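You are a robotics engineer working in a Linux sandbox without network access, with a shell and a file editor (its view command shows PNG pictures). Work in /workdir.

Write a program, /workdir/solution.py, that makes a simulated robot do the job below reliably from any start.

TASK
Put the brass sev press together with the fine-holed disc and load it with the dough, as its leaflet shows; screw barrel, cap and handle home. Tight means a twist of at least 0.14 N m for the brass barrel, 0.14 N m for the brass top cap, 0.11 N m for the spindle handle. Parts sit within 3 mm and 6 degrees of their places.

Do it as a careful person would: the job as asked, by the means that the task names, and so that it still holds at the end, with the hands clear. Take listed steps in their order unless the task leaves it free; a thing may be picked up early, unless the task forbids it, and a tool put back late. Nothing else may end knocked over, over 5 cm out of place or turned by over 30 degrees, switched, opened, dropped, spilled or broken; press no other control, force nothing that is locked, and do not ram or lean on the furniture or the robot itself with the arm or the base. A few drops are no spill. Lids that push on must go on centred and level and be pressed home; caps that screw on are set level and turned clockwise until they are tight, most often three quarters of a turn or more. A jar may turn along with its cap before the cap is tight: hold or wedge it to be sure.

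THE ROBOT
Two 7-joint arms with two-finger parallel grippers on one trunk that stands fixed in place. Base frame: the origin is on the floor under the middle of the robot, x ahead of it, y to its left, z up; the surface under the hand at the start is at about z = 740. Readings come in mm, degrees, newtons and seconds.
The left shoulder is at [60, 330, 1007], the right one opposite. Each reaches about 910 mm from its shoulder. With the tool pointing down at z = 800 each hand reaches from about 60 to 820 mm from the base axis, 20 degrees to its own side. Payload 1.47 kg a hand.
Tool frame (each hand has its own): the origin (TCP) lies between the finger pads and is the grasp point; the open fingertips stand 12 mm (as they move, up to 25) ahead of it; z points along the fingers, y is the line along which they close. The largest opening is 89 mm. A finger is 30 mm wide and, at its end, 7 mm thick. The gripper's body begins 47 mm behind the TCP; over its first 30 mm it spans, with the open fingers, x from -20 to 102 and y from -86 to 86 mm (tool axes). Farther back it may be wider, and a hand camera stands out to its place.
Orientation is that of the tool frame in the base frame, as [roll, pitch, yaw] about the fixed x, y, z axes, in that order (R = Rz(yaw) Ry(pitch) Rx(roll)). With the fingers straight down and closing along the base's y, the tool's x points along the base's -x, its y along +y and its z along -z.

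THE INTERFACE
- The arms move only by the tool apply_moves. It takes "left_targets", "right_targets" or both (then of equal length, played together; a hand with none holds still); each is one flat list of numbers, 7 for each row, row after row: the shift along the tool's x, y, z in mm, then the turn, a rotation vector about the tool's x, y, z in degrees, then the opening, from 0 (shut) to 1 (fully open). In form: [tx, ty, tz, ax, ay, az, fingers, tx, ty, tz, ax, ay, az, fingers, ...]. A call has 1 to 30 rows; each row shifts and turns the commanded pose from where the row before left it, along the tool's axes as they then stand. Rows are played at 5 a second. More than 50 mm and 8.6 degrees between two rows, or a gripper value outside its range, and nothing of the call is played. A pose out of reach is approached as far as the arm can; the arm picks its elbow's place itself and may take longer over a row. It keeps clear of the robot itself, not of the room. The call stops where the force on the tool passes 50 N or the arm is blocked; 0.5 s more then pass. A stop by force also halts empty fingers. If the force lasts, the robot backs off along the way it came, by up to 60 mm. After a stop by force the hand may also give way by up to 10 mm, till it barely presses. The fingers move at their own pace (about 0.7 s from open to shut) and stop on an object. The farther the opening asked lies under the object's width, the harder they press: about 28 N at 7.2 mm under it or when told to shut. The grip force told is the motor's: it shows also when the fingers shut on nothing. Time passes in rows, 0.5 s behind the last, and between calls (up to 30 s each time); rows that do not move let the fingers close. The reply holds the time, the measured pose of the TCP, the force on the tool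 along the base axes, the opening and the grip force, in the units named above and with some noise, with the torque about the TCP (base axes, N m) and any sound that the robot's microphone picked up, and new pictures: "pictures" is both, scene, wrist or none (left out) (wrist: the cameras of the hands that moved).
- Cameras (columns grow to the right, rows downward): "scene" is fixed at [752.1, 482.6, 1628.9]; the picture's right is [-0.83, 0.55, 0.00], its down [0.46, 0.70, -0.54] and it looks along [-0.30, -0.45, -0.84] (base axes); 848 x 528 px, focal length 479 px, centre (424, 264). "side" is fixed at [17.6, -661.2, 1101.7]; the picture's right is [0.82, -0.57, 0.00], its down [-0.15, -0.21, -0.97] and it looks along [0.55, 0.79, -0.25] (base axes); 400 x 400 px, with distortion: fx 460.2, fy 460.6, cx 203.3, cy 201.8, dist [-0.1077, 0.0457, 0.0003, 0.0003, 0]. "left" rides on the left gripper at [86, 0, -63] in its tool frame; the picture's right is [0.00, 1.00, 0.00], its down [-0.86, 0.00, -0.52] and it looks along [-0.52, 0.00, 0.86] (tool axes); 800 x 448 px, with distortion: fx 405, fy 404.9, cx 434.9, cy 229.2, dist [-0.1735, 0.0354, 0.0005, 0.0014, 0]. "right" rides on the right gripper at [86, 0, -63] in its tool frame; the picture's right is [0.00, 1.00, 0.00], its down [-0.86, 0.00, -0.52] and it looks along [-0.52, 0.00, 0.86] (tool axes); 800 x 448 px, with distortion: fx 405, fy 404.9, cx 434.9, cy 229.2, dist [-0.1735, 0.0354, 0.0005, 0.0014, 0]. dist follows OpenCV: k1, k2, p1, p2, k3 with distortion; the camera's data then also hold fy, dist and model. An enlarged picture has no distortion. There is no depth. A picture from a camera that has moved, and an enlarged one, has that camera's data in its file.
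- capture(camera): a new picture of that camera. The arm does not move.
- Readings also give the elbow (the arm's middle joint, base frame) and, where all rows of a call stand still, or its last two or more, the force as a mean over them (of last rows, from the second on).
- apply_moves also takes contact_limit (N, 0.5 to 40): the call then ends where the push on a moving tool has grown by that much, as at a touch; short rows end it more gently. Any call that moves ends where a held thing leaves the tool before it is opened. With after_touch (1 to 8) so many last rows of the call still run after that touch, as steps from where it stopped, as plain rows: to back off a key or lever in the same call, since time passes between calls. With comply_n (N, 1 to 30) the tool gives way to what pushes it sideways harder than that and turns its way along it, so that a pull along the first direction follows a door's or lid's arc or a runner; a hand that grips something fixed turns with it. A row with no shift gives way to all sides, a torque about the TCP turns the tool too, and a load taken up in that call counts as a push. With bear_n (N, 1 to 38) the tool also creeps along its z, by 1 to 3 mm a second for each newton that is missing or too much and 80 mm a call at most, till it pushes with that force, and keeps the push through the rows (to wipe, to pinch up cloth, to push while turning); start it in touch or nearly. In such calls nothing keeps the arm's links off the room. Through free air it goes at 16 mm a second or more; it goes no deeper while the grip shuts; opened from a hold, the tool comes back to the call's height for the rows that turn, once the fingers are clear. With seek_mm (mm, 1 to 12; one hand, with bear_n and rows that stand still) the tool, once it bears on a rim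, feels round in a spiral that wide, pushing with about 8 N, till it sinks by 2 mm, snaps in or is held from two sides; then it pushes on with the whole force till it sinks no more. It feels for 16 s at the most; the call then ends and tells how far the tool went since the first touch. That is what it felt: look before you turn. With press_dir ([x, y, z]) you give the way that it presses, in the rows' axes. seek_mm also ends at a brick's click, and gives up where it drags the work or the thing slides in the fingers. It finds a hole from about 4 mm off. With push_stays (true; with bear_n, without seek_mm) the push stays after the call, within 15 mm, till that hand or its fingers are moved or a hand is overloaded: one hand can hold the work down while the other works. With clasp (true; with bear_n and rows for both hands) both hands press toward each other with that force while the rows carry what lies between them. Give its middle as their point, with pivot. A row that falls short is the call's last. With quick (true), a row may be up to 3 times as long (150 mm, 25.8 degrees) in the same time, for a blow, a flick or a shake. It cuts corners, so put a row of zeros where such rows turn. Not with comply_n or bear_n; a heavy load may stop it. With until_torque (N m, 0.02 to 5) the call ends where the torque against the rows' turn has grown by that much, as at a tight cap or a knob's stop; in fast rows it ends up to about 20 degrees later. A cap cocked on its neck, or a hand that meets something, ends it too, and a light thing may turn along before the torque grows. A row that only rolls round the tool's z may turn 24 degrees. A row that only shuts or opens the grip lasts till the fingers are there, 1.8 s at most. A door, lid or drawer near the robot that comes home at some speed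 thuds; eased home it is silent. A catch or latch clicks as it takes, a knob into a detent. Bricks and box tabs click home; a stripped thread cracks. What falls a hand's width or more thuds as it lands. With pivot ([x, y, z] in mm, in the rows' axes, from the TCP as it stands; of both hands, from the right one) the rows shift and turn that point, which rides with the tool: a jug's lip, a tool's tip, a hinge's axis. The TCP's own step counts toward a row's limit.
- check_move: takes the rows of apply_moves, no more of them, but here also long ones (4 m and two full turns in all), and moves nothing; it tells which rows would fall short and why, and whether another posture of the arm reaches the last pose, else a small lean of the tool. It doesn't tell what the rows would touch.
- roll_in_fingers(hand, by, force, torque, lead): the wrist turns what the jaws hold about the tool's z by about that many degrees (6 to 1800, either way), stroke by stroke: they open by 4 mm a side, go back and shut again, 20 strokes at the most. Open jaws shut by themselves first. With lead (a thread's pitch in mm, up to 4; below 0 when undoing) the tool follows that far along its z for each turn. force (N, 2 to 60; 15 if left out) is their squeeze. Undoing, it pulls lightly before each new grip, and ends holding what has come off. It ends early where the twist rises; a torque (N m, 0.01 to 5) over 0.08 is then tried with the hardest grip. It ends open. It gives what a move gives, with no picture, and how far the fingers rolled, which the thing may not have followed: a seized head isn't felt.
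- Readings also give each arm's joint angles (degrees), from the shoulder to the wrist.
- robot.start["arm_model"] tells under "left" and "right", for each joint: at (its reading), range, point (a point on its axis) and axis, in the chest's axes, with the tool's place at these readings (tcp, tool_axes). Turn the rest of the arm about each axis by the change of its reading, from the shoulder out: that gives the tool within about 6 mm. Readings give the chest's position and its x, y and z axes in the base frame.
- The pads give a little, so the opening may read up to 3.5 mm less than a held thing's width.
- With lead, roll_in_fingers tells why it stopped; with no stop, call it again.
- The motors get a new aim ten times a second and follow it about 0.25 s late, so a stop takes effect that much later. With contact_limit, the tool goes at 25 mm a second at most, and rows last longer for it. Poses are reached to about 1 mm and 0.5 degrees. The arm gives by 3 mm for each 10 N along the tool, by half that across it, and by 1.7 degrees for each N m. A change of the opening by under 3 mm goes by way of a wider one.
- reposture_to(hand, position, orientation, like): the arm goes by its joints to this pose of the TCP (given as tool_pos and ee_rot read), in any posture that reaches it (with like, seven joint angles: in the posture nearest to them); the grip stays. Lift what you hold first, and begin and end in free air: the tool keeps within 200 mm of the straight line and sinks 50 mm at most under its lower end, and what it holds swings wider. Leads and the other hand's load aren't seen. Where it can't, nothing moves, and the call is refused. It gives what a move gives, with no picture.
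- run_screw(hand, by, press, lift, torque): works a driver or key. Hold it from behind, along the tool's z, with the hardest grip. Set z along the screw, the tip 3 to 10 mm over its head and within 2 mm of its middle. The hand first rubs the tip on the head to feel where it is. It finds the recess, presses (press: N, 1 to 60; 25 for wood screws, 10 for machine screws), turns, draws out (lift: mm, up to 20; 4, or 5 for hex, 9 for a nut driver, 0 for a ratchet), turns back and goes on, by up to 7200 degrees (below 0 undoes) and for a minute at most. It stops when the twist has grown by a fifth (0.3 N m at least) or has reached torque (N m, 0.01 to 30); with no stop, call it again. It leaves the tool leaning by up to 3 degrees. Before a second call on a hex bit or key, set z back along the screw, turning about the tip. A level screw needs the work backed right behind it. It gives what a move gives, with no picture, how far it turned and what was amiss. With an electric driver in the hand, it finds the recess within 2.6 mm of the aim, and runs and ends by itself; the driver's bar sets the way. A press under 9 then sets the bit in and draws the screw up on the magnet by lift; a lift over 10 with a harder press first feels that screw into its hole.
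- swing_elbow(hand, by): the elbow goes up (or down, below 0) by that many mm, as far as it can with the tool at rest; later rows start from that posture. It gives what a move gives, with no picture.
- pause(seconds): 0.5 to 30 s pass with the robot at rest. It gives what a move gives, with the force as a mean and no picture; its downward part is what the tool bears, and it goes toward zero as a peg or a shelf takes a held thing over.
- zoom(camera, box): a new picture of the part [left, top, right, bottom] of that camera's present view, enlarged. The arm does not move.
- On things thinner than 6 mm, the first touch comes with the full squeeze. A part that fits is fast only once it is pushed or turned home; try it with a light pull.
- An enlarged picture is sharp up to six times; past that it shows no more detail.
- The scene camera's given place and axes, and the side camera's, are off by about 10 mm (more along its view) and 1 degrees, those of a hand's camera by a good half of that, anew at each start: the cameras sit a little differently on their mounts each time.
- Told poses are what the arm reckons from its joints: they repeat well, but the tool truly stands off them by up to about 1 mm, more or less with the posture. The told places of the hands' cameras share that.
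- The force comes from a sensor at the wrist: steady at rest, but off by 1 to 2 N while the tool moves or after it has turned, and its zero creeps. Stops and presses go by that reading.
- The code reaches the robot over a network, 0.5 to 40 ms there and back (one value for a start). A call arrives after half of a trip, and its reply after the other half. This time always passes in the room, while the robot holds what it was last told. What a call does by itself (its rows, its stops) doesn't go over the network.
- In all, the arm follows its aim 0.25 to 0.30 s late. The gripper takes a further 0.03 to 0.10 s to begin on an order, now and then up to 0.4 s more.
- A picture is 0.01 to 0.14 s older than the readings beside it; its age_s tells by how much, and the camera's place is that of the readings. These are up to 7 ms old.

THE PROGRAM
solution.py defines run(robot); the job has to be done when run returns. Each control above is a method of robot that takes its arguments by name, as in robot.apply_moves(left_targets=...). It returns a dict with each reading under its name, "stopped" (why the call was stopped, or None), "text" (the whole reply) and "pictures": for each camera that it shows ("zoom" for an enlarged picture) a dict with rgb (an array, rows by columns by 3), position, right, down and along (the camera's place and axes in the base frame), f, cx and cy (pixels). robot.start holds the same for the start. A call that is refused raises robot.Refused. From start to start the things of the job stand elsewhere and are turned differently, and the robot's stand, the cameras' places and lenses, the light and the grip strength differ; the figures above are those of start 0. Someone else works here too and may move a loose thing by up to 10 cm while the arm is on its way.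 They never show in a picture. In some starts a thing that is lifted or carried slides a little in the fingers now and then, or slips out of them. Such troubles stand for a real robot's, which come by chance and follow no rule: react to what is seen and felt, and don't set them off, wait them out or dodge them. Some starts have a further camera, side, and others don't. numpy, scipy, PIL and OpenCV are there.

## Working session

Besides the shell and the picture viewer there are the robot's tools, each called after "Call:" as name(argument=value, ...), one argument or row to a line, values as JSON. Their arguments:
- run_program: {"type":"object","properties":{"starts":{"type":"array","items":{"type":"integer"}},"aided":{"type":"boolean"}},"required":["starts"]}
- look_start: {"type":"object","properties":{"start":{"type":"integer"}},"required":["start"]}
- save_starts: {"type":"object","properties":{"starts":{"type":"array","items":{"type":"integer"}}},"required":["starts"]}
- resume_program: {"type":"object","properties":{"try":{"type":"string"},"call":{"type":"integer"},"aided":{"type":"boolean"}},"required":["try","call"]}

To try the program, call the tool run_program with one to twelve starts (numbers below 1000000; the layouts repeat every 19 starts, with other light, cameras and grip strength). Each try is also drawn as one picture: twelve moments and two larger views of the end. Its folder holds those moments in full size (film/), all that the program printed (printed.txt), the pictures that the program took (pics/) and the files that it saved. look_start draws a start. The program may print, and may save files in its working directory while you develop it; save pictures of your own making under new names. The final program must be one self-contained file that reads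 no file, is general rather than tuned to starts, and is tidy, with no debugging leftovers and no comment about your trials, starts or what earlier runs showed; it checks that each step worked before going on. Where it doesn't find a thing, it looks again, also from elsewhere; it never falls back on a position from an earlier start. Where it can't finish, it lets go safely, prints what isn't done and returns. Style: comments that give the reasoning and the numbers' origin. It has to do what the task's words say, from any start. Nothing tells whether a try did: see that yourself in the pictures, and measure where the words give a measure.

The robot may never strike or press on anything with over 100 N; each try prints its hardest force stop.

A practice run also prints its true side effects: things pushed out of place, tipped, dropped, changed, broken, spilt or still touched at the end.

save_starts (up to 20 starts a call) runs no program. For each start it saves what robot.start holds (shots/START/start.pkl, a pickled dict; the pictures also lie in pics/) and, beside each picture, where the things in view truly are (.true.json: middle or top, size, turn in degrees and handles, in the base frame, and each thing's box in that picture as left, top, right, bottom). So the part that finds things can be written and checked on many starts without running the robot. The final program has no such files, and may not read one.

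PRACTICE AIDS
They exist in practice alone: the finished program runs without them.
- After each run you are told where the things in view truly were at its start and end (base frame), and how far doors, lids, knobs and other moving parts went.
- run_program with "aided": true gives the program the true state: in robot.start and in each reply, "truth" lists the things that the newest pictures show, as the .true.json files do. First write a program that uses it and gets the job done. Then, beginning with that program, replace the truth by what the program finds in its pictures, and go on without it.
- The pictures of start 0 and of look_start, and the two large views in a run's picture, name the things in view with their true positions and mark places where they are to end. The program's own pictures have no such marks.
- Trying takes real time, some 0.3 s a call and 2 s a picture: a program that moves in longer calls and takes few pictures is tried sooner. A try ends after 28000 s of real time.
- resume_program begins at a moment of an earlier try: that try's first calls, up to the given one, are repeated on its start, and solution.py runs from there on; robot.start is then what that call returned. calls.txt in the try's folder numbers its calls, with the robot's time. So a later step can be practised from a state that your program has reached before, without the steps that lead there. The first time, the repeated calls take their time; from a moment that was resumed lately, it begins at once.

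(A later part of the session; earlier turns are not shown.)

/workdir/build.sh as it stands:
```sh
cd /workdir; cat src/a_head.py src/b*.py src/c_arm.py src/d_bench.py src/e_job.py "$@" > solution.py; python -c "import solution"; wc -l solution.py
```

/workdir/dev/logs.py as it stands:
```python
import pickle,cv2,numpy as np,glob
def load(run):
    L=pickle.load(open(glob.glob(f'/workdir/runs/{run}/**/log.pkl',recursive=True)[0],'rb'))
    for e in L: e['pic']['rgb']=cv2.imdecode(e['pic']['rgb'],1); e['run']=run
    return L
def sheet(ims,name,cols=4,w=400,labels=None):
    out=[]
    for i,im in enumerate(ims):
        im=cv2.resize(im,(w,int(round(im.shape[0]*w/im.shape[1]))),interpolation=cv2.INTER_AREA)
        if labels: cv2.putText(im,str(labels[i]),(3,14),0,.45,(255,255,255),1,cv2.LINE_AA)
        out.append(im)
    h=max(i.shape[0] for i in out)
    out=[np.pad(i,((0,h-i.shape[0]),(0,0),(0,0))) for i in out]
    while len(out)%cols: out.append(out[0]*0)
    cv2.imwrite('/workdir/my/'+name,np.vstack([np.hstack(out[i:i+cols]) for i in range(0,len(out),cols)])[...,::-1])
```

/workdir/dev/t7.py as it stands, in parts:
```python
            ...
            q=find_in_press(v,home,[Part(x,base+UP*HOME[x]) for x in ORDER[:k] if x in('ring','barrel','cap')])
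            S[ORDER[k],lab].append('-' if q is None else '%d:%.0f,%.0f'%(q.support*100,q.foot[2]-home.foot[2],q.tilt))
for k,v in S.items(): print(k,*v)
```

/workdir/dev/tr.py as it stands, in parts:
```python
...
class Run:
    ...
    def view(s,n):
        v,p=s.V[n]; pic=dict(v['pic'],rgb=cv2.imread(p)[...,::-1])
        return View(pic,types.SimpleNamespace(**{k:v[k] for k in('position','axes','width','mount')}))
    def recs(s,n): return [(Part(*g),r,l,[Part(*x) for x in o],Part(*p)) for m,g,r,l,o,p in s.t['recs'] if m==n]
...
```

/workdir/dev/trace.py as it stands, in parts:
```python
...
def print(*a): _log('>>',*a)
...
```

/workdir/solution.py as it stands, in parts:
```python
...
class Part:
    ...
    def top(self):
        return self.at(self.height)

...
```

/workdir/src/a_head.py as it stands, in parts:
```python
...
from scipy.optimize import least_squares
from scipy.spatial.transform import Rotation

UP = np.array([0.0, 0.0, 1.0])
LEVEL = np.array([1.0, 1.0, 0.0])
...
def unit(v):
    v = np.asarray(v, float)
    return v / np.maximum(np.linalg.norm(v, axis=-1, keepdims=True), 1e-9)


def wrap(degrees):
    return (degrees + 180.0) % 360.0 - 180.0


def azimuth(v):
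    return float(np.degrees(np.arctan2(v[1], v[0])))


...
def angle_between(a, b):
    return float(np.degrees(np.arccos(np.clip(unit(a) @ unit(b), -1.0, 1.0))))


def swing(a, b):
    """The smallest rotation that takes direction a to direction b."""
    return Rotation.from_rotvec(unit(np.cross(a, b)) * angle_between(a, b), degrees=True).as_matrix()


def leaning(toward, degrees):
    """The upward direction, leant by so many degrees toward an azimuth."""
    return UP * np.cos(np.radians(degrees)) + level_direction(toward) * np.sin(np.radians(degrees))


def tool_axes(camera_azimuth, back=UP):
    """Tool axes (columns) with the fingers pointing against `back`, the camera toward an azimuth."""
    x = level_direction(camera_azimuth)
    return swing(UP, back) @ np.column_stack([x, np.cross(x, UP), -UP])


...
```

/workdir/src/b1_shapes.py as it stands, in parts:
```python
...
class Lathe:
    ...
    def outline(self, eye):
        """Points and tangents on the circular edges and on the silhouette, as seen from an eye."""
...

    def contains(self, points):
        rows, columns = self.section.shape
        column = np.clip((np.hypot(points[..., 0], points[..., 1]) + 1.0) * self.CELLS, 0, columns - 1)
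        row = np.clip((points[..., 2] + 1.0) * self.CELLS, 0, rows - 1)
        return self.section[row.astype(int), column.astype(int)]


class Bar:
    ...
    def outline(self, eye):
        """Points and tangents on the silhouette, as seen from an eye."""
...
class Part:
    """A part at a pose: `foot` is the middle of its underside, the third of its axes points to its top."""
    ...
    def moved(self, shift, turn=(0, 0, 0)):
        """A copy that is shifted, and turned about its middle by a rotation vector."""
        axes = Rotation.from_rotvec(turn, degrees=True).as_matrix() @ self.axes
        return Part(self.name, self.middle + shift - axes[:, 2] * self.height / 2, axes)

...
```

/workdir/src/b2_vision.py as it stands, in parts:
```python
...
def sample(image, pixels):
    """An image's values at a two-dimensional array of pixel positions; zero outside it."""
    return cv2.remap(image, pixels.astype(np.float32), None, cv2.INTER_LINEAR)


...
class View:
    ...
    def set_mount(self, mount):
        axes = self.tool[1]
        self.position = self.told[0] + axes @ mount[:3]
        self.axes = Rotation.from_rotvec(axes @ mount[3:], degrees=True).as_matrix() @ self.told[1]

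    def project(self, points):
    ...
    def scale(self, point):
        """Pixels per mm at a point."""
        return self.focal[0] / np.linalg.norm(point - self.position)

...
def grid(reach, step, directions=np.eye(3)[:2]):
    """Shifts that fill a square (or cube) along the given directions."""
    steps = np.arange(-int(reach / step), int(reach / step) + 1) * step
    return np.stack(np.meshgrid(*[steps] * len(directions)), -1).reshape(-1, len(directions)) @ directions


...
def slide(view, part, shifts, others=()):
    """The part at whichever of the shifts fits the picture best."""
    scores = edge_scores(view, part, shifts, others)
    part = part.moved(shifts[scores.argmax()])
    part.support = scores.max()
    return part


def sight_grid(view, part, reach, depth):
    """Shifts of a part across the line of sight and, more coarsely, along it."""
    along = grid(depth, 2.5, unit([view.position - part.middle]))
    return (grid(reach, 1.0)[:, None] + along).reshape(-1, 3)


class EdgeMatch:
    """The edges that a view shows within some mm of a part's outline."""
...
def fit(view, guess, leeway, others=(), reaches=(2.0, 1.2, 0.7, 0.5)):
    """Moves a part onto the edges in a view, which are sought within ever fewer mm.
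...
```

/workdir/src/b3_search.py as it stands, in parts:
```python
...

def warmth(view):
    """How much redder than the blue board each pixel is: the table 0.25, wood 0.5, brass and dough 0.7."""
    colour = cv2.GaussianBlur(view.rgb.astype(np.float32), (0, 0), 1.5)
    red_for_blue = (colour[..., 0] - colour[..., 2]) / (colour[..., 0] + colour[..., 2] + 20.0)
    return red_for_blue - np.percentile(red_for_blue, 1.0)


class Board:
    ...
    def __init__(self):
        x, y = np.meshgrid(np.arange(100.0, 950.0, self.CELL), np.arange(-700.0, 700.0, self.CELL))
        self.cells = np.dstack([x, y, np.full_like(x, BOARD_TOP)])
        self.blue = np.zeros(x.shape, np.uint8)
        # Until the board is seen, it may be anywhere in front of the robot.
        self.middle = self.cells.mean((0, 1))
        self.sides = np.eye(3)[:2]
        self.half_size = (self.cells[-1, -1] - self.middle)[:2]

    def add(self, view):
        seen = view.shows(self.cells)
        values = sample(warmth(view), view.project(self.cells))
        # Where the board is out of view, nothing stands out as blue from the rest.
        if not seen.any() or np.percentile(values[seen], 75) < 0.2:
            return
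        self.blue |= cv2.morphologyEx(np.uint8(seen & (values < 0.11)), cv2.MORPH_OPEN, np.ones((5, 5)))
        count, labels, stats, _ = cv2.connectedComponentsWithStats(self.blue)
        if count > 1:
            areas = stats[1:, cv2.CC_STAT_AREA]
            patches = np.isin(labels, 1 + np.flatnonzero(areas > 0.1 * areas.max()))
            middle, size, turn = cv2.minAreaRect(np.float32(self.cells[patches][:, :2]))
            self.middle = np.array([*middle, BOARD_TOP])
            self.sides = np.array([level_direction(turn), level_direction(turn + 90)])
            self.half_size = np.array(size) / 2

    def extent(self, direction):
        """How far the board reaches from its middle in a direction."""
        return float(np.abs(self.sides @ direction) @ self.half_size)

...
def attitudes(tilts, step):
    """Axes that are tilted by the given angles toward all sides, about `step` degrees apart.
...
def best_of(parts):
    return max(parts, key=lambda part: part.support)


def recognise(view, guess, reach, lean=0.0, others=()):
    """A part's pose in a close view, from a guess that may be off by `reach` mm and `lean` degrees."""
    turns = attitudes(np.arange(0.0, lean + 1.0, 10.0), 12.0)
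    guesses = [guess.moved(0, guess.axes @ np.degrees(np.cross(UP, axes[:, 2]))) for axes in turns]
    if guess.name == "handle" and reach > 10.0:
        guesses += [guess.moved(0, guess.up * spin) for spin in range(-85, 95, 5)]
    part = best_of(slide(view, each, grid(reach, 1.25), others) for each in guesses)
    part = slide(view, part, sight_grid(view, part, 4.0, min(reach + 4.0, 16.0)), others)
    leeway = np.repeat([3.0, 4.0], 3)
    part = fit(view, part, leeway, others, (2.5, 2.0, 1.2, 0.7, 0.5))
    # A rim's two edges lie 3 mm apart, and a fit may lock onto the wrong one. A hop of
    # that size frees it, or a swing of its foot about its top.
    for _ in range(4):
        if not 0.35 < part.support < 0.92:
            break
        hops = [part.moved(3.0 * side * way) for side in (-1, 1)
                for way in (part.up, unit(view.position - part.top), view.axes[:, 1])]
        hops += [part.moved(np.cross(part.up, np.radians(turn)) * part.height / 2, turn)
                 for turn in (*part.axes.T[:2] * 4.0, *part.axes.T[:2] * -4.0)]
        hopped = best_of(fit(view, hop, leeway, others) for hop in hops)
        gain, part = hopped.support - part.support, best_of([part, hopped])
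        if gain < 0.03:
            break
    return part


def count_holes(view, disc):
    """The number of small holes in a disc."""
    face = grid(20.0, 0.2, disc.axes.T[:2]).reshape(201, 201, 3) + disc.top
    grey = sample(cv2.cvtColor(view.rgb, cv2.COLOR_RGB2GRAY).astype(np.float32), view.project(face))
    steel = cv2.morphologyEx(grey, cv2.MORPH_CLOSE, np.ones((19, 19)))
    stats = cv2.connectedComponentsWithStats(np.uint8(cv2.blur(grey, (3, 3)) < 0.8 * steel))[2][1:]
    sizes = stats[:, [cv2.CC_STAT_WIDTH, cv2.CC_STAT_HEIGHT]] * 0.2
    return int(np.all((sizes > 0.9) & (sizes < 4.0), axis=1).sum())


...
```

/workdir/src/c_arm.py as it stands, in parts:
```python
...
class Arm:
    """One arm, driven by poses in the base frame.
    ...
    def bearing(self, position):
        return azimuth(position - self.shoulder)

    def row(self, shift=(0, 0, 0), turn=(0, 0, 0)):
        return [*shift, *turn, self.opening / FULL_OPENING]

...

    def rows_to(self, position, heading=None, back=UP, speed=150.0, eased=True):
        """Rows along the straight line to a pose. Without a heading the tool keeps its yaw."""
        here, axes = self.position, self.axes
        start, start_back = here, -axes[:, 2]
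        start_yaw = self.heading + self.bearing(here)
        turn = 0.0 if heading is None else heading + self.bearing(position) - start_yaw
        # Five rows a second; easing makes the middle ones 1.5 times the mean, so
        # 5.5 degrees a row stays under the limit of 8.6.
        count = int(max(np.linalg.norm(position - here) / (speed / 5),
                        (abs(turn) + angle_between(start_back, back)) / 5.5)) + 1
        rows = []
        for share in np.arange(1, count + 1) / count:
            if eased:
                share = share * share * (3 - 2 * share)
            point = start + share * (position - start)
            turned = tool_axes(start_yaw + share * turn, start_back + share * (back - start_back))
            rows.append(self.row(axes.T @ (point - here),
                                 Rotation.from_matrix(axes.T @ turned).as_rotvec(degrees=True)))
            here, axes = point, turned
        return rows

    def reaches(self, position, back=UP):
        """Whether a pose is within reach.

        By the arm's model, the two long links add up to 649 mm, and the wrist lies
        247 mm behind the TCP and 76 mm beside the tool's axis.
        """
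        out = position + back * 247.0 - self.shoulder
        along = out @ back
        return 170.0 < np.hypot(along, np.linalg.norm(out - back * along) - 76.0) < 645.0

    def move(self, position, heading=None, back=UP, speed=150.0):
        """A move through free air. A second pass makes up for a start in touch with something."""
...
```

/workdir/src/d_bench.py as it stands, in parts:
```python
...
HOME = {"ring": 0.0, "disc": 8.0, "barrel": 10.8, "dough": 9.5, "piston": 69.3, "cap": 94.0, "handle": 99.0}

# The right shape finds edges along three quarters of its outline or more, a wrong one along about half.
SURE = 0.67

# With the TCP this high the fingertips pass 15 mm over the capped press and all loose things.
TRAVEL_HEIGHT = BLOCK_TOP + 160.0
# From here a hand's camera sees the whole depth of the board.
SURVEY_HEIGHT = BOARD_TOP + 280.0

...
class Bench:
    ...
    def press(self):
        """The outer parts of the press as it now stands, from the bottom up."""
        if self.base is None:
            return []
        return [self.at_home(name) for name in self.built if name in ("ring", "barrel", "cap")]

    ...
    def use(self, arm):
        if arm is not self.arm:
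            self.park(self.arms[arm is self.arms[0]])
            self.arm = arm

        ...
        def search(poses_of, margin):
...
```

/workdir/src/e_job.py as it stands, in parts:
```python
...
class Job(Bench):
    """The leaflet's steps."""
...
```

View /workdir/my/s.png

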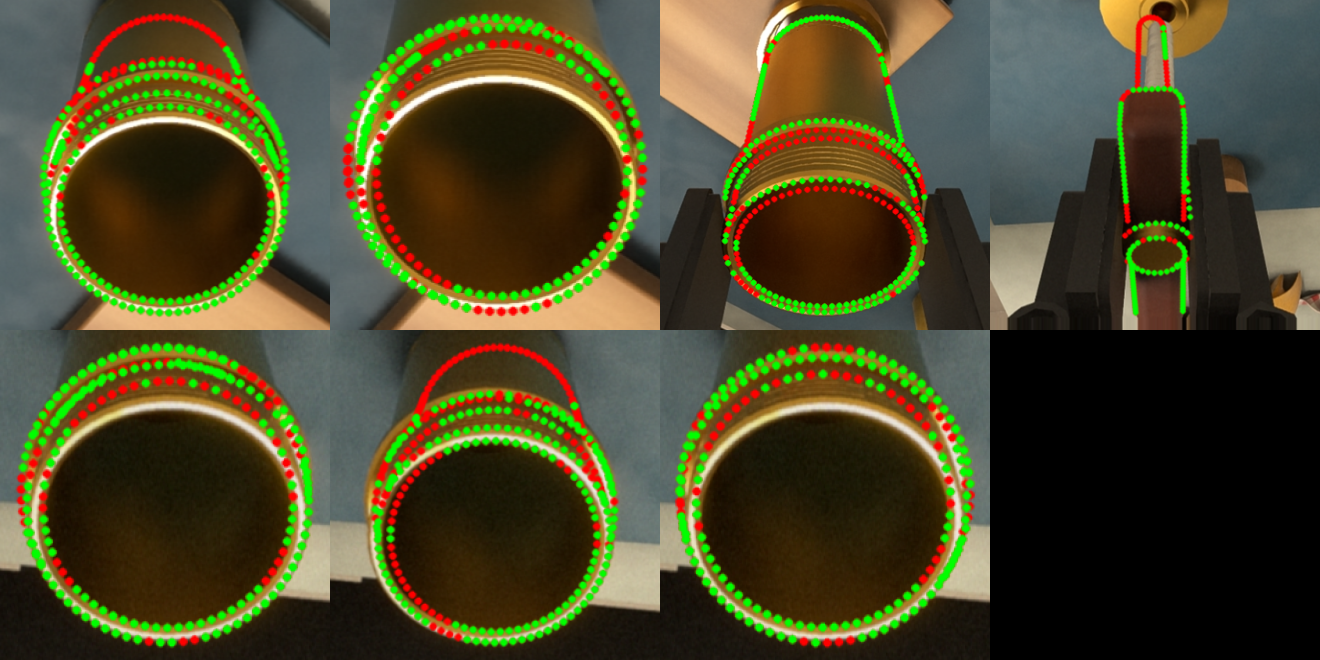

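```bash
cd /workdir && python - <<'E'
s=open('src/b3_search.py').read()
a=s.index("    turns = attitudes(np.arange(0.0, lean"); b=s.index("    # A rim's two edges")
s=s[:a]+'''    leeway = np.repeat([3.0, 4.0], 3)

    def slid(parts):
        return sorted((slide(view, part, grid(reach, 1.25), others) for part in parts), key=lambda part: -part.support)

    def refined(part):
        part = slide(view, part, sight_grid(view, part, 4.0, min(reach + 4.0, 16.0)), others)
        return fit(view, part, leeway, others, (2.5, 2.0, 1.2, 0.7, 0.5))

    likely = [guess, guess.righted()] if 2.0 < guess.tilt < lean + 5.0 else [guess]
    turned = [guess.moved(0, guess.axes @ np.degrees(np.cross(UP, axes[:, 2])))
              for axes in attitudes(np.arange(10.0, lean + 1.0, 10.0), 12.0)]
    if guess.name == "handle" and reach > 10.0:
        turned += [guess.moved(0, guess.up * spin) for spin in range(-85, 95, 5)]
    part = best_of(map(refined, slid(likely) + slid(turned)[:3]))
'''+s[b:]
s=s.replace("for way in (part.up, unit(view.position - part.top), view.axes[:, 1])]","for way in (part.up, unit(view.position - part.top), unit((view.position - part.top) * LEVEL))]")
s=s.replace("""        hops += [part.moved(np.cross(part.up, np.radians(turn)) * part.height / 2, turn)
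                 for turn in (*part.axes.T[:2] * 4.0, *part.axes.T[:2] * -4.0)]""","""        hops += [part.moved(np.cross(part.up, np.radians(turn)) * part.height / 2, turn)
                 for turn in (*part.axes.T[:2] * 3.0, *part.axes.T[:2] * -3.0)]""")
open('src/b3_search.py','w').write(s)
s=open('src/b1_shapes.py').read()
s=s.replace('''    def contains(self, points):
        local = (points - self.foot) @ self.axes''','''    def righted(self):
        return self.moved(0, swing_vector(self.up, UP))

    def contains(self, points):
        local = (points - self.foot) @ self.axes''')
open('src/b1_shapes.py','w').write(s)
s=open('src/a_head.py').read()
s=s.replace('''def swing(a, b):
    """The smallest rotation that takes direction a to direction b."""
    return Rotation.from_rotvec(unit(np.cross(a, b)) * angle_between(a, b), degrees=True).as_matrix()
''','''def rotation(vector):
    return Rotation.from_rotvec(vector, degrees=True).as_matrix()


def swing_vector(a, b):
    """The smallest rotation that takes direction a to direction b."""
    return unit(np.cross(a, b)) * angle_between(a, b)


def swing(a, b):
    return rotation(swing_vector(a, b))
''')
open('src/a_head.py','w').write(s)
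for f in ('b1_shapes','b2_vision'):
    s=open('src/%s.py'%f).read()
    s=s.replace("Rotation.from_rotvec(turn, degrees=True).as_matrix()","rotation(turn)").replace("Rotation.from_rotvec(axes @ mount[3:], degrees=True).as_matrix()","rotation(axes @ mount[3:])")
    open('src/%s.py'%f,'w').write(s)
E
cd dev; python reg.py 020_start2 020_start5 020_start6 020_start1
```

```text
{'ring': '45/45', 'disc': '57/57', 'cap': '48/48', 'barrel': '63/63', 'dough': '45/45', 'piston': '48/48', 'handle': '48/48'} 0.41s each
```

```bash
cd /workdir && python - <<'E'
s=open('src/c_arm.py').read()
old=s[s.index("    def rows_to("):s.index("    def reaches(")]
new='''    def rows_to(self, position, heading=None, back=UP, speed=150.0, eased=True):
        """Rows along the straight line to a pose. Without a heading the tool keeps its yaw."""
        here, axes = self.position, self.axes
        start, start_lean, start_yaw = here, swing_vector(UP, self.back), self.heading + self.bearing(here)
        turn = 0.0 if heading is None else heading + self.bearing(position) - start_yaw
        lean = swing_vector(UP, back) - start_lean
        # Five rows a second; easing makes the middle ones 1.5 times the mean, so
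        # 5.5 degrees a row stays under the limit of 8.6.
        count = int(max(np.linalg.norm(position - here) / (speed / 5), (abs(turn) + np.linalg.norm(lean)) / 5.5)) + 1
        rows = []
        for share in np.arange(1, count + 1) / count:
            if eased:
                share = share * share * (3 - 2 * share)
            point = start + share * (position - start)
            turned = rotation(start_lean + share * lean) @ tool_axes(start_yaw + share * turn)
            rows.append(self.row(axes.T @ (point - here),
                                 Rotation.from_matrix(axes.T @ turned).as_rotvec(degrees=True)))
            here, axes = point, turned
        return rows

'''
s=s.replace(old,new); open('src/c_arm.py','w').write(s)
E
cat > dev/x1.py <<'E'

def run(robot):
    import pickle
    job=Job(robot); arm=job.arms[0]; job.use(arm); arm.move(np.array([450,-150,950.]),0); out=[]
    for pos in ([330,-200,775],[480,-100,775],[620,-250,775],[600,0,775]):
        pos=np.array(pos,float)
        for lean in (30,55):
            for rel in range(-180,180,45):
                for heading in (rel,wrap(rel+180)):
                    back=leaning(rel+arm.bearing(pos),lean)
                    rows=arm.rows_to(pos,heading,back,eased=False)
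                    if len(rows)>30:
                        R=[]
                        for i in range(0,len(rows),2):
                            a=np.array(rows[i]); b=np.array(rows[i+1]) if i+1<len(rows) else np.zeros(7)
                            R.append([*(a[:3]+rotation(a[3:6])@b[:3]),*Rotation.from_matrix(rotation(a[3:6])@rotation(b[3:6])).as_rotvec(degrees=True),1])
                        rows=R
                    r=robot.check_move(right_targets=[float(v) for row in rows for v in row])
                    out.append((pos,lean,rel,heading,len(rows),{k:v for k,v in r.items() if k not in('pictures','truth')}))
    pickle.dump(out,open('chk.pkl','wb'))
E
sh build.sh dev/x1.py
```

```text
1414 solution.py
```

Call:
run_program(
  starts=[2],
  aided=true,
)

```text
start 2: the program ran to its end; ended at 26 s after 132 calls; force stops 0; side effects: none; picture: runs/021_start2/film.png
truly, at the start (base frame, mm): brass foot ring middle [509.0, -27.0, 775.0], turned 174.0 degrees; fine-holed disc middle [485.0, 250.0, 763.0], turned -90.0 degrees; gram dough roll middle [405.0, -233.0, 780.0], turned 55.0 degrees; brass piston middle [614.0, -197.0, 762.0], turned 127.0 degrees; brass barrel middle [600.0, 101.0, 797.0], turned -116.0 degrees; brass top cap middle [331.0, 48.0, 763.0], turned -123.0 degrees; spindle handle middle [535.0, -260.0, 802.0], turned -90.0 degrees; slotted disc middle [440.0, 160.0, 763.0], turned -90.0 degrees; star disc middle [395.0, 250.0, 763.0], turned -90.0 degrees; blue board middle [465.0, 0.0, 760.0], turned -90.0 degrees; saffron napkin middle [533.0, -512.0, 760.0], its own corners [[623.0, -437.0, 741.0], [514.0, -467.0, 741.0], [464.0, -500.0, 741.0], [584.0, -579.0, 744.0]], 23% lying open; sev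 press leaflet middle [814.0, 176.0, 873.0], turned -70.0 degrees
truly, at the end (base frame, mm): brass foot ring middle [509.0, -27.0, 775.0], turned 174.0 degrees; fine-holed disc middle [485.0, 250.0, 763.0], turned -90.0 degrees; gram dough roll middle [405.0, -233.0, 780.0], turned 55.0 degrees; brass piston middle [614.0, -197.0, 762.0], turned 127.0 degrees; brass barrel middle [600.0, 101.0, 797.0], turned -116.0 degrees; brass top cap middle [331.0, 48.0, 763.0], turned -123.0 degrees; spindle handle middle [535.0, -260.0, 802.0], turned -90.0 degrees; blue board middle [465.0, 0.0, 760.0], turned -90.0 degrees; star disc middle [395.0, 250.0, 763.0], turned -90.0 degrees; slotted disc middle [440.0, 160.0, 763.0], turned -90.0 degrees; saffron napkin middle [533.0, -512.0, 760.0], its own corners [[623.0, -437.0, 741.0], [514.0, -467.0, 741.0], [464.0, -500.0, 741.0], [584.0, -579.0, 744.0]], 23% lying open
```

```bash
cd /workdir && python - <<'E'
import pickle,re,collections
o=pickle.load(open('runs/021_start2/chk.pkl','rb'))
print(o[0][-1])
c={}
for x in o: c.setdefault(re.sub(r'[-\d.]+','#',x[-1]['text'])[:70],[]).append(x)
for k,v in c.items(): print(len(v),str(v[0][-1])[:900])
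E
```

```text
{'stopped': None, 'text': 'every row is in reach', 'every row is in reach': ''}
108 {'stopped': None, 'text': 'every row is in reach', 'every row is in reach': ''}
1 {'stopped': None, 'text': "right hand would fall short: row 20, 21, 22 (row 20: the arm would meet the robot's body; short by 10.0 mm and 8.0 degrees; no clear posture reaches the last pose from here; it does with the tool turned by [-8.0, -4.0, -12.0] degrees about the base axes)", 'right hand would fall short': "row 20, 21, 22 (row 20: the arm would meet the robot's body; short by 10.0 mm and 8.0 degrees; no clear posture reaches the last pose from here; it does with the tool turned by [-8.0, -4.0, -12.0] degrees about the base axes)"}
1 {'stopped': None, 'text': 'right hand would fall short: row 11 (row 11: joint 5 at its end (1 is at the shoulder); short by 12.0 mm and 3.0 degrees; no clear posture reaches the last pose from here; it does with the tool turned by [8.0, 4.0, 12.0] degrees about the base axes)', 'right hand would fall short': 'row 11 (row 11: joint 5 at its end (1 is at the shoulder); short by 12.0 mm and 3.0 degrees; no clear posture reaches the last pose from here; it does with the tool turned by [8.0, 4.0, 12.0] degrees about the base axes)'}
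4 {'stopped': None, 'text': 'right hand would fall short: row 21, 22 (row 21: the arm is stretched; short by 5.0 mm and 1.0 degrees; no clear posture reaches the last pose from here; it does with the tool turned by [14.0, -10.0, -25.0] degrees about the base axes)', 'right hand would fall short': 'row 21, 22 (row 21: the arm is stretched; short by 5.0 mm and 1.0 degrees; no clear posture reaches the last pose from here; it does with the tool turned by [14.0, -10.0, -25.0] degrees about the base axes)'}
5 {'stopped': None, 'text': 'right hand would fall short: row 16 (row 16: the arm is stretched; short by 15.0 mm and 7.0 degrees; no clear posture reaches the last pose from here; it does with the tool turned by [14.0, -10.0, -25.0] degrees about the base axes)', 'right hand would fall short': 'row 16 (row 16: the arm is stretched; short by 15.0 mm and 7.0 degrees; no clear posture reaches the last pose from here; it does with the tool turned by [14.0, -10.0, -25.0] degrees about the base axes)'}
2 {'stopped': None, 'text': 'right hand would fall short: row 12, 13, 14 (row 12: the arm is stretched; short by 18.0 mm and 4.0 degrees; no clear posture reaches the last pose from here; it does with the tool turned by [4.0, -30.0, 0.0] degrees about the base axes)', 'right hand would fall short': 'row 12, 13, 14 (row 12: the arm is stretched; short by 18.0 mm and 4.0 degrees; no clear posture reaches the last pose from here; it does with the tool turned by [4.0, -30.0, 0.0] degrees about the base axes)'}
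4 {'stopped': None, 'text': 'right hand would fall short: row 19, 20, 21, 22, 23 (row 19: the arm is stretched; short by 10.0 mm and 6.0 degrees; no clear posture reaches the last pose from here; it does with the tool turned by [4.0, -30.0, 0.0] degrees about the base axes)', 'right hand would fall short': 'row 19, 20, 21, 22, 23 (row 19: the arm is stretched; short by 10.0 mm and 6.0 degrees; no clear posture reaches the last pose from here; it does with the tool turned by [4.0, -30.0, 0.0] degrees about the base axes)'}
2 {'stopped': None, 'text': 'right hand would fall short: row 14, 15, 16, 17 (row 14: the arm is stretched; short by 17.0 mm and 4.0 degrees; no clear posture reaches the last pose from here; it does with the tool turned by [7.0, -23.0, -17.0] degrees about the base axes)', 'right hand would fall short': 'row 14, 15, 16, 17 (row 14: the arm is stretched; short by 17.0 mm and 4.0 degrees; no clear posture reaches the last pose from here; it does with the tool turned by [7.0, -23.0, -17.0] degrees about the base axes)'}
1 {'stopped': None, 'text': 'right hand would fall short: row 14, 15, 16, 17, 18, 19, 20, 21 (row 14: the arm is stretched; short by 4.0 mm and 2.0 degrees; no clear posture reaches the last pose from here)', 'right hand would fall short': 'row 14, 15, 16, 17, 18, 19, 20, 21 (row 14: the arm is stretched; short by 4.0 mm and 2.0 degrees; no clear posture reaches the last pose from here)'}
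```

```bash
cd /workdir && python - <<'E'
import pickle,re,collections
o=pickle.load(open('runs/021_start2/chk.pkl','rb'))
for pos,lean,rel,h,n,r in o:
    if 'short' in r['text']: print(pos[:2],lean,rel,h,re.search(r'row \d+: ([^;]*)',r['text'])[1])
E
```

```text
[ 330. -200.] 55 -180 -180 the arm would meet the robot's body
[ 330. -200.] 55 -180 0.0 joint 5 at its end (1 is at the shoulder)
[ 620. -250.] 55 -45 -45 the arm is stretched
[ 620. -250.] 55 -45 135.0 the arm is stretched
[ 620. -250.] 55 0 0 the arm is stretched
[ 620. -250.] 55 0 -180.0 the arm is stretched
[ 620. -250.] 55 45 45 the arm is stretched
[ 620. -250.] 55 45 -135.0 the arm is stretched
[600.   0.] 30 -45 -45 the arm is stretched
[600.   0.] 30 -45 135.0 the arm is stretched
[600.   0.] 30 0 0 the arm is stretched
[600.   0.] 30 0 -180.0 the arm is stretched
[600.   0.] 30 45 45 the arm is stretched
[600.   0.] 30 45 -135.0 the arm is stretched
[600.   0.] 55 -45 -45 the arm is stretched
[600.   0.] 55 -45 135.0 the arm is stretched
[600.   0.] 55 0 0 the arm is stretched
[600.   0.] 55 0 -180.0 the arm is stretched
[600.   0.] 55 45 45 the arm is stretched
[600.   0.] 55 45 -135.0 the arm is stretched
```

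```bash
cd /workdir/dev && python - <<'E'
from tr import *
o=pickle.load(open('../runs/021_start2/chk.pkl','rb'))
a=types.SimpleNamespace(shoulder=np.array([60,-330,1007.]))
print([(p[:2],l,rel,'short' in r['text']) for p,l,rel,h,n,r in o if Arm.reaches(a,p,leaning(rel+azimuth(p-a.shoulder),l))==('short' in r['text'])])
for i in range(19):
    T={}
    for f in glob.glob('../shots/%d/**/*.true.json'%i,recursive=True):
        j=json.load(open(f)); j=j if isinstance(j,list) else j.get('things',j)
        for t in j: T[t['name']]=np.array(t['centre'])
    s=pickle.load(open('../shots/%d/start.pkl'%i,'rb'))
    sh=[np.array(s['chest position'])+np.array(s['arm_model'][k]['point'][0])@s['chest axes'] for k in('right','left')]
    g=lambda n:[v for k,v in T.items() if n in k][0]
    print(i,'z%.0f'%sh[0][2],*['%s %d/%d'%(n[:3],*[np.linalg.norm((g(n)-x)[:2]) for x in sh]) for n in('ring','spindle','fine','barrel','dough','piston','cap')])
E
```

```text
[(array([ 330., -200.]), 30, -180, False), (array([ 330., -200.]), 30, -180, False), (array([ 330., -200.]), 30, -135, False), (array([ 330., -200.]), 30, -135, False), (array([ 330., -200.]), 30, 135, False), (array([ 330., -200.]), 30, 135, False), (array([ 330., -200.]), 55, -135, False), (array([ 330., -200.]), 55, -135, False), (array([ 330., -200.]), 55, 135, False), (array([ 330., -200.]), 55, 135, False)]
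0 z1007 rin 562/443 spi 443/647 fin 762/363 bar 687/484 dou 503/741 pis 369/652 cap 525/605
1 z1007 rin 608/580 spi 528/782 fin 753/477 bar 750/618 dou 681/542 pis 429/740 cap 670/770
2 z1007 rin 541/573 spi 479/757 fin 718/432 bar 690/586 dou 358/660 pis 569/764 cap 464/391
3 z1007 rin 537/526 spi 438/697 fin 719/373 bar 409/486 dou 270/652 pis 312/440 cap 478/309
4 z1007 rin 627/454 spi 459/645 fin 779/373 bar 462/363 dou 316/495 pis 269/555 cap 507/742
5 z1007 rin 607/577 spi 529/789 fin 749/481 bar 556/427 dou 702/646 pis 624/753 cap 448/637
6 z1007 rin 569/467 spi 443/671 fin 736/355 bar 415/383 dou 546/673 pis 463/591 cap 576/257
7 z1007 rin 544/557 spi 481/741 fin 723/412 bar 680/479 dou 323/671 pis 462/470 cap 585/798
8 z1007 rin 591/474 spi 504/682 fin 801/425 bar 779/554 dou 338/562 pis 491/572 cap 586/646
9 z1007 rin 563/596 spi 517/789 fin 734/471 bar 797/553 dou 472/755 pis 417/498 cap 661/729
10 z1007 rin 605/460 spi 457/639 fin 774/359 bar 487/386 dou 487/493 pis 369/387 cap 740/405
11 z1007 rin 564/480 spi 489/719 fin 759/426 bar 779/528 dou 565/774 pis 609/697 cap 538/369
12 z1007 rin 666/480 spi 573/680 fin 873/475 bar 861/549 dou 525/411 pis 628/383 cap 551/576
13 z1007 rin 582/439 spi 455/630 fin 782/359 bar 827/457 dou 567/238 pis 314/588 cap 541/595
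14 z1007 rin 529/515 spi 423/723 fin 683/371 bar 612/459 dou 565/666 pis 234/631 cap 454/398
15 z1007 rin 553/572 spi 512/801 fin 728/484 bar 550/433 dou 385/535 pis 348/675 cap 604/744
16 z1007 rin 656/606 spi 587/769 fin 837/525 bar 756/574 dou 384/587 pis 584/698 cap 462/463
17 z1007 rin 645/426 spi 482/603 fin 828/381 bar 676/530 dou 674/252 pis 457/317 cap 356/595
18 z1007 rin 589/528 spi 479/701 fin 761/411 bar 574/317 dou 492/384 pis 404/417 cap 443/523
```

```bash
cd /workdir && python - <<'E'
def sub(s,a,b,new):
    i=s.index(a); j=s.index(b,i) if b else len(s); return s[:i]+new+s[j:]
def rep(s,a,b):
    assert a in s,a; return s.replace(a,b)
s=open('src/b3_search.py').read()
s=rep(s,"""        self.blue = np.zeros(x.shape, np.uint8)
""","""        self.blue = np.zeros(x.shape, np.uint8)     # in any view
        self.bare = np.zeros(x.shape, np.uint8)     # blue in the newest view
""")
s=rep(s,"""        self.blue |= cv2""","""        self.bare[seen] = values[seen] < 0.17
        self.blue |= cv2""")
s=rep(s,'''    def extent(self, direction):''','''    def bare_spots(self):
        """Places, 30 mm apart, with 35 mm of bare board all round."""
        roomy = cv2.erode(self.bare & self.blue, cv2.getStructuringElement(cv2.MORPH_ELLIPSE, (15, 15)))
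        return self.cells[::6, ::6][roomy[::6, ::6] > 0]

    def extent(self, direction):''')
s=sub(s,'def count_holes',None,'''def has_fine_holes(view, disc):
    """Whether a disc, so placed, shows the pattern of 37 small holes; the others have a star or two slots."""
    face = grid(20.0, 0.2, disc.axes.T[:2]).reshape(201, 201, 3) + disc.top
    grey = sample(cv2.cvtColor(view.rgb, cv2.COLOR_RGB2GRAY).astype(np.float32), view.project(face))
    steel = cv2.morphologyEx(grey, cv2.MORPH_CLOSE, np.ones((19, 19)))
    _, _, stats, middles = cv2.connectedComponentsWithStats(np.uint8(cv2.blur(grey, (3, 3)) < 0.8 * steel))
    sizes = stats[:, [cv2.CC_STAT_WIDTH, cv2.CC_STAT_HEIGHT]] * 0.2
    holes = middles[np.all((sizes > 0.9) & (sizes < 4.0), axis=1)] * 0.2 - 20.0
    return len(holes) >= 15 and np.sort(np.linalg.norm(holes, axis=1))[-3] < HOLE_CIRCLE + 1.2


def is_sure(view, part):
    return part.support >= SURE and (part.name != "disc" or has_fine_holes(view, part))


def find_in_press(view, home, press):
    """A part as it sits in or on the press, anywhere from its home up to the mouth; None if it isn't there."""
    part = fit(view, slide(view, home, grid(4.0, 0.75), press), np.repeat([2.0, 1.0], 3), press)
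    if is_sure(view, part):
        return part
    rises = np.arange(4.0, press[-1].top[2] - home.foot[2] + 8.0, 10.0)
    parts = [recognise(view, home.moved(UP * rise), 6.0, 20.0, press) for rise in rises]
    return best_of(part for part in parts if is_sure(view, part))
''')
s=rep(s,"return max(parts, key=lambda part: part.support)","return max(parts, key=lambda part: part.support, default=None)")
s=rep(s,'''def warmth(view):''','''# The right shape finds edges along three quarters of its outline or more, a wrong one along about half.
SURE = 0.67
# The radius of the fine disc's outermost circle of holes.
HOLE_CIRCLE = 15.0


def warmth(view):''')
open('src/b3_search.py','w').write(s)
E
cd dev && cat > t8.py <<'E'
from tr import *
import sys,re
from collections import defaultdict
S=defaultdict(list); O=list(HOME)
for run in sys.argv[1:]:
    r=Run(run)
    for l in open(r.dir+'/trace.txt'):
        m=re.match(r'(\d+) \S+ inspect (\w+)\[([^\]]*)\].* e\[([^\]]*)\]',l)
        if not m: continue
        n=int(m[1]); name=m[2]; st=r.t['states'][max(k for k in r.t['states'] if k<n)]; v=r.view(n); base=st['base']
        i=O.index(name)
        for k,lab in ((i,'there'),(i+1,'absent')):
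            home=Part(O[k],base+UP*HOME[O[k]]); press=[Part(x,base+UP*HOME[x]) for x in O[:k] if x in('ring','barrel','cap')]
            q=find_in_press(v,home,press)
            S[O[k],lab].append('-' if q is None else '%d:%.0f,%.0f'%(q.support*100,q.foot[2]-home.foot[2],q.tilt))
for k,v in S.items(): print(k,*v)
E
python - <<'E'
from tr import *
r=Run('020_start1'); v=r.view(65); disc=r.recs(65)[0][4]
face = grid(20.0, 0.2, disc.axes.T[:2]).reshape(201, 201, 3) + disc.top
grey = sample(cv2.cvtColor(v.rgb, cv2.COLOR_RGB2GRAY).astype(np.float32), v.project(face))
steel = cv2.morphologyEx(grey, cv2.MORPH_CLOSE, np.ones((19, 19)))
_, _, stats, middles = cv2.connectedComponentsWithStats(np.uint8(cv2.blur(grey, (3, 3)) < 0.8 * steel))
print(np.sort(np.linalg.norm(middles*.2-20,axis=1)).round(1), np.median(stats[:,2:4])*.2)
E
time python t8.py 020_start1 020_start2 020_start5 020_start6
```

```text
[ 0.   0.1  5.1  5.1  5.1  5.1  5.1  5.1 10.2 10.2 10.2 10.2 10.2 10.2 10.2 10.2 10.2 10.2 10.2 10.3 15.3 15.3 15.3 15.3 15.3 15.3 15.3 15.3 15.3 15.3 15.3 15.3 15.4
 15.4 15.4 15.4 15.4 15.4 24.5 25.  25.  25.  25.  25.  25.1 25.3 26.1] 2.6
('disc', 'there') - - - - - -
('barrel', 'absent') - - - - - -
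('dough', 'there') 86:0,1 96:-1,0 89:-0,0 96:-1,0
('piston', 'absent') 70:45,28 74:49,27 - 72:38,20
('barrel', 'there') 72:2,0
('dough', 'absent') 82:67,18
('piston', 'there') 95:0,0 91:-0,0 89:-1,0
('cap', 'absent') - - -
real	0m27.688s
user	0m27.644s
sys	0m0.201s
```

```bash
cd /workdir && cat > dev/ed.py <<'E'
class Ed:
    def __init__(s,f): s.f='/workdir/src/%s.py'%f; s.s=open(s.f).read()
    def __enter__(s): return s
    def __exit__(s,t,*a):
        if t is None: open(s.f,'w').write(s.s)
    def rep(s,a,b):
        assert a in s.s,a; s.s=s.s.replace(a,b)
    def sub(s,a,b,new):
        i=s.s.index(a); j=s.s.index(b,i) if b else len(s.s); s.s=s.s[:i]+new+s.s[j:]
E
cd dev && python - <<'E'
from ed import *
with Ed('b3_search') as e:
    e.rep("""    holes = middles[np.all((sizes > 0.9) & (sizes < 4.0), axis=1)] * 0.2 - 20.0
    return len(holes) >= 15 and np.sort(np.linalg.norm(holes, axis=1))[-3] < HOLE_CIRCLE + 1.2
""","""    radii = np.linalg.norm(middles[np.all((sizes > 0.9) & (sizes < 4.0), axis=1)] * 0.2 - 20.0, axis=1)
    # The holes are 2.6 mm wide and lie on three circles, 5.1 mm apart.
    on_circle = np.abs(radii[:, None] - 5.1 * np.arange(4)).min(1) < 1.2
    return on_circle.sum() >= max(15, 0.75 * np.sum(radii < 20.0))
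""")
    e.rep("# The radius of the fine disc's outermost circle of holes.\nHOLE_CIRCLE = 15.0\n","")
    e.sub("def find_in_press",None,'''def own_support(view, part, others):
    """The share of a part's outline that finds edges, leaving out where it runs along other things' edges."""
    theirs = KDTree(view.project(np.vstack([other.outline(view)[0] for other in others])))
    sought, found = (np.sum(theirs.query(pixels)[0] > 1.8 * view.scale(part.middle)) for pixels in
                     (view.project(part.outline(view, others)[0]), EdgeMatch(view, part, 0.5, others).pixels))
    return found / max(sought, 40)


def find_in_press(view, home, press):
    """A part as it sits in or on the press, anywhere from its home up to the mouth; None if it isn't there."""
    part = fit(view, slide(view, home, grid(4.0, 0.75), press), np.repeat([2.0, 1.0], 3), press)
    if is_sure(view, part):
        return part
    rises = np.arange(4.0, press[-1].top[2] - home.foot[2] + 8.0, 10.0)
    parts = [recognise(view, home.moved(UP * rise), 8.0, 20.0, press) for rise in rises]
    return best_of(part for part in parts if is_sure(view, part) and own_support(view, part, press) > SURE)
''')
with Ed('a_head') as e:
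    e.rep("from scipy.spatial.transform","from scipy.spatial import KDTree\nfrom scipy.spatial.transform")
E
time python t8.py 020_start1 020_start2 020_start5 020_start6
```

```text
('disc', 'there') - 98:-1,0 - - - -
('barrel', 'absent') - - - - - -
('dough', 'there') 86:0,1 96:-1,0 89:-0,0 96:-1,0
('piston', 'absent') - - - -
('barrel', 'there') 72:2,0
('dough', 'absent') -
('piston', 'there') 95:0,0 91:-0,0 89:-1,0
('cap', 'absent') - - -
real	0m28.082s
user	0m28.173s
sys	0m0.202s
```

```bash
cd /workdir/dev && python - <<'E'
from tr import *
import re
I=[]
for run in ('020_start1','020_start2','020_start5','020_start6'):
    r=Run(run)
    l=[l for l in open(r.dir+'/trace.txt') if 'inspect disc' in l][0]; n=int(l.split()[0]); v=r.view(n)
    base=r.t['states'][max(k for k in r.t['states'] if k<n)]['base']
    ring=recognise(v,Part('ring',base),4); ring2=fit(v,slide(v,Part('ring',base),grid(7,.7)),np.array([2,2,.1,0,0,0]))
    disc=Part('disc',ring2.foot+UP*8)
    face = grid(20.0, 0.2, disc.axes.T[:2]).reshape(201, 201, 3) + disc.top
    grey = sample(cv2.cvtColor(v.rgb, cv2.COLOR_RGB2GRAY).astype(np.float32), v.project(face))
    steel = cv2.morphologyEx(grey, cv2.MORPH_CLOSE, np.ones((19, 19)))
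    _, _, stats, middles = cv2.connectedComponentsWithStats(np.uint8(cv2.blur(grey, (3, 3)) < 0.8 * steel))
    sizes=stats[:,2:4]*.2; H=middles[np.all((sizes>.9)&(sizes<4),1)]*.2-20; H=H[np.linalg.norm(H,axis=1)<19]
    rr=np.linalg.norm(H-H.mean(0),axis=1)
    print(ring.foot-base,ring.support,ring2.foot-base,ring2.support,len(H),H.mean(0),np.sort(rr)[[-18,-1]])
E
```

```text
[ 0.42 -0.77 -1.34] 0.728538283062645 [ 0.22  0.09 -0.09] 0.713953488372093 37 [0.35 0.2 ] [15.11 15.17]
[-0.95 -0.55 -1.85] 0.7627906976744186 [ 0.03  0.25 -0.11] 0.703962703962704 37 [-0.1  -1.07] [15.1  15.17]
[-0.7  -0.85 -1.83] 0.740139211136891 [ 0.09  0.04 -0.14] 0.7060185185185185 37 [-0.66  0.32] [15.12 15.16]
[-0.75 -0.75 -1.66] 0.6983758700696056 [ 0.08  0.21 -0.03] 0.6410256410256411 37 [0.27 0.04] [15.11 15.19]
```

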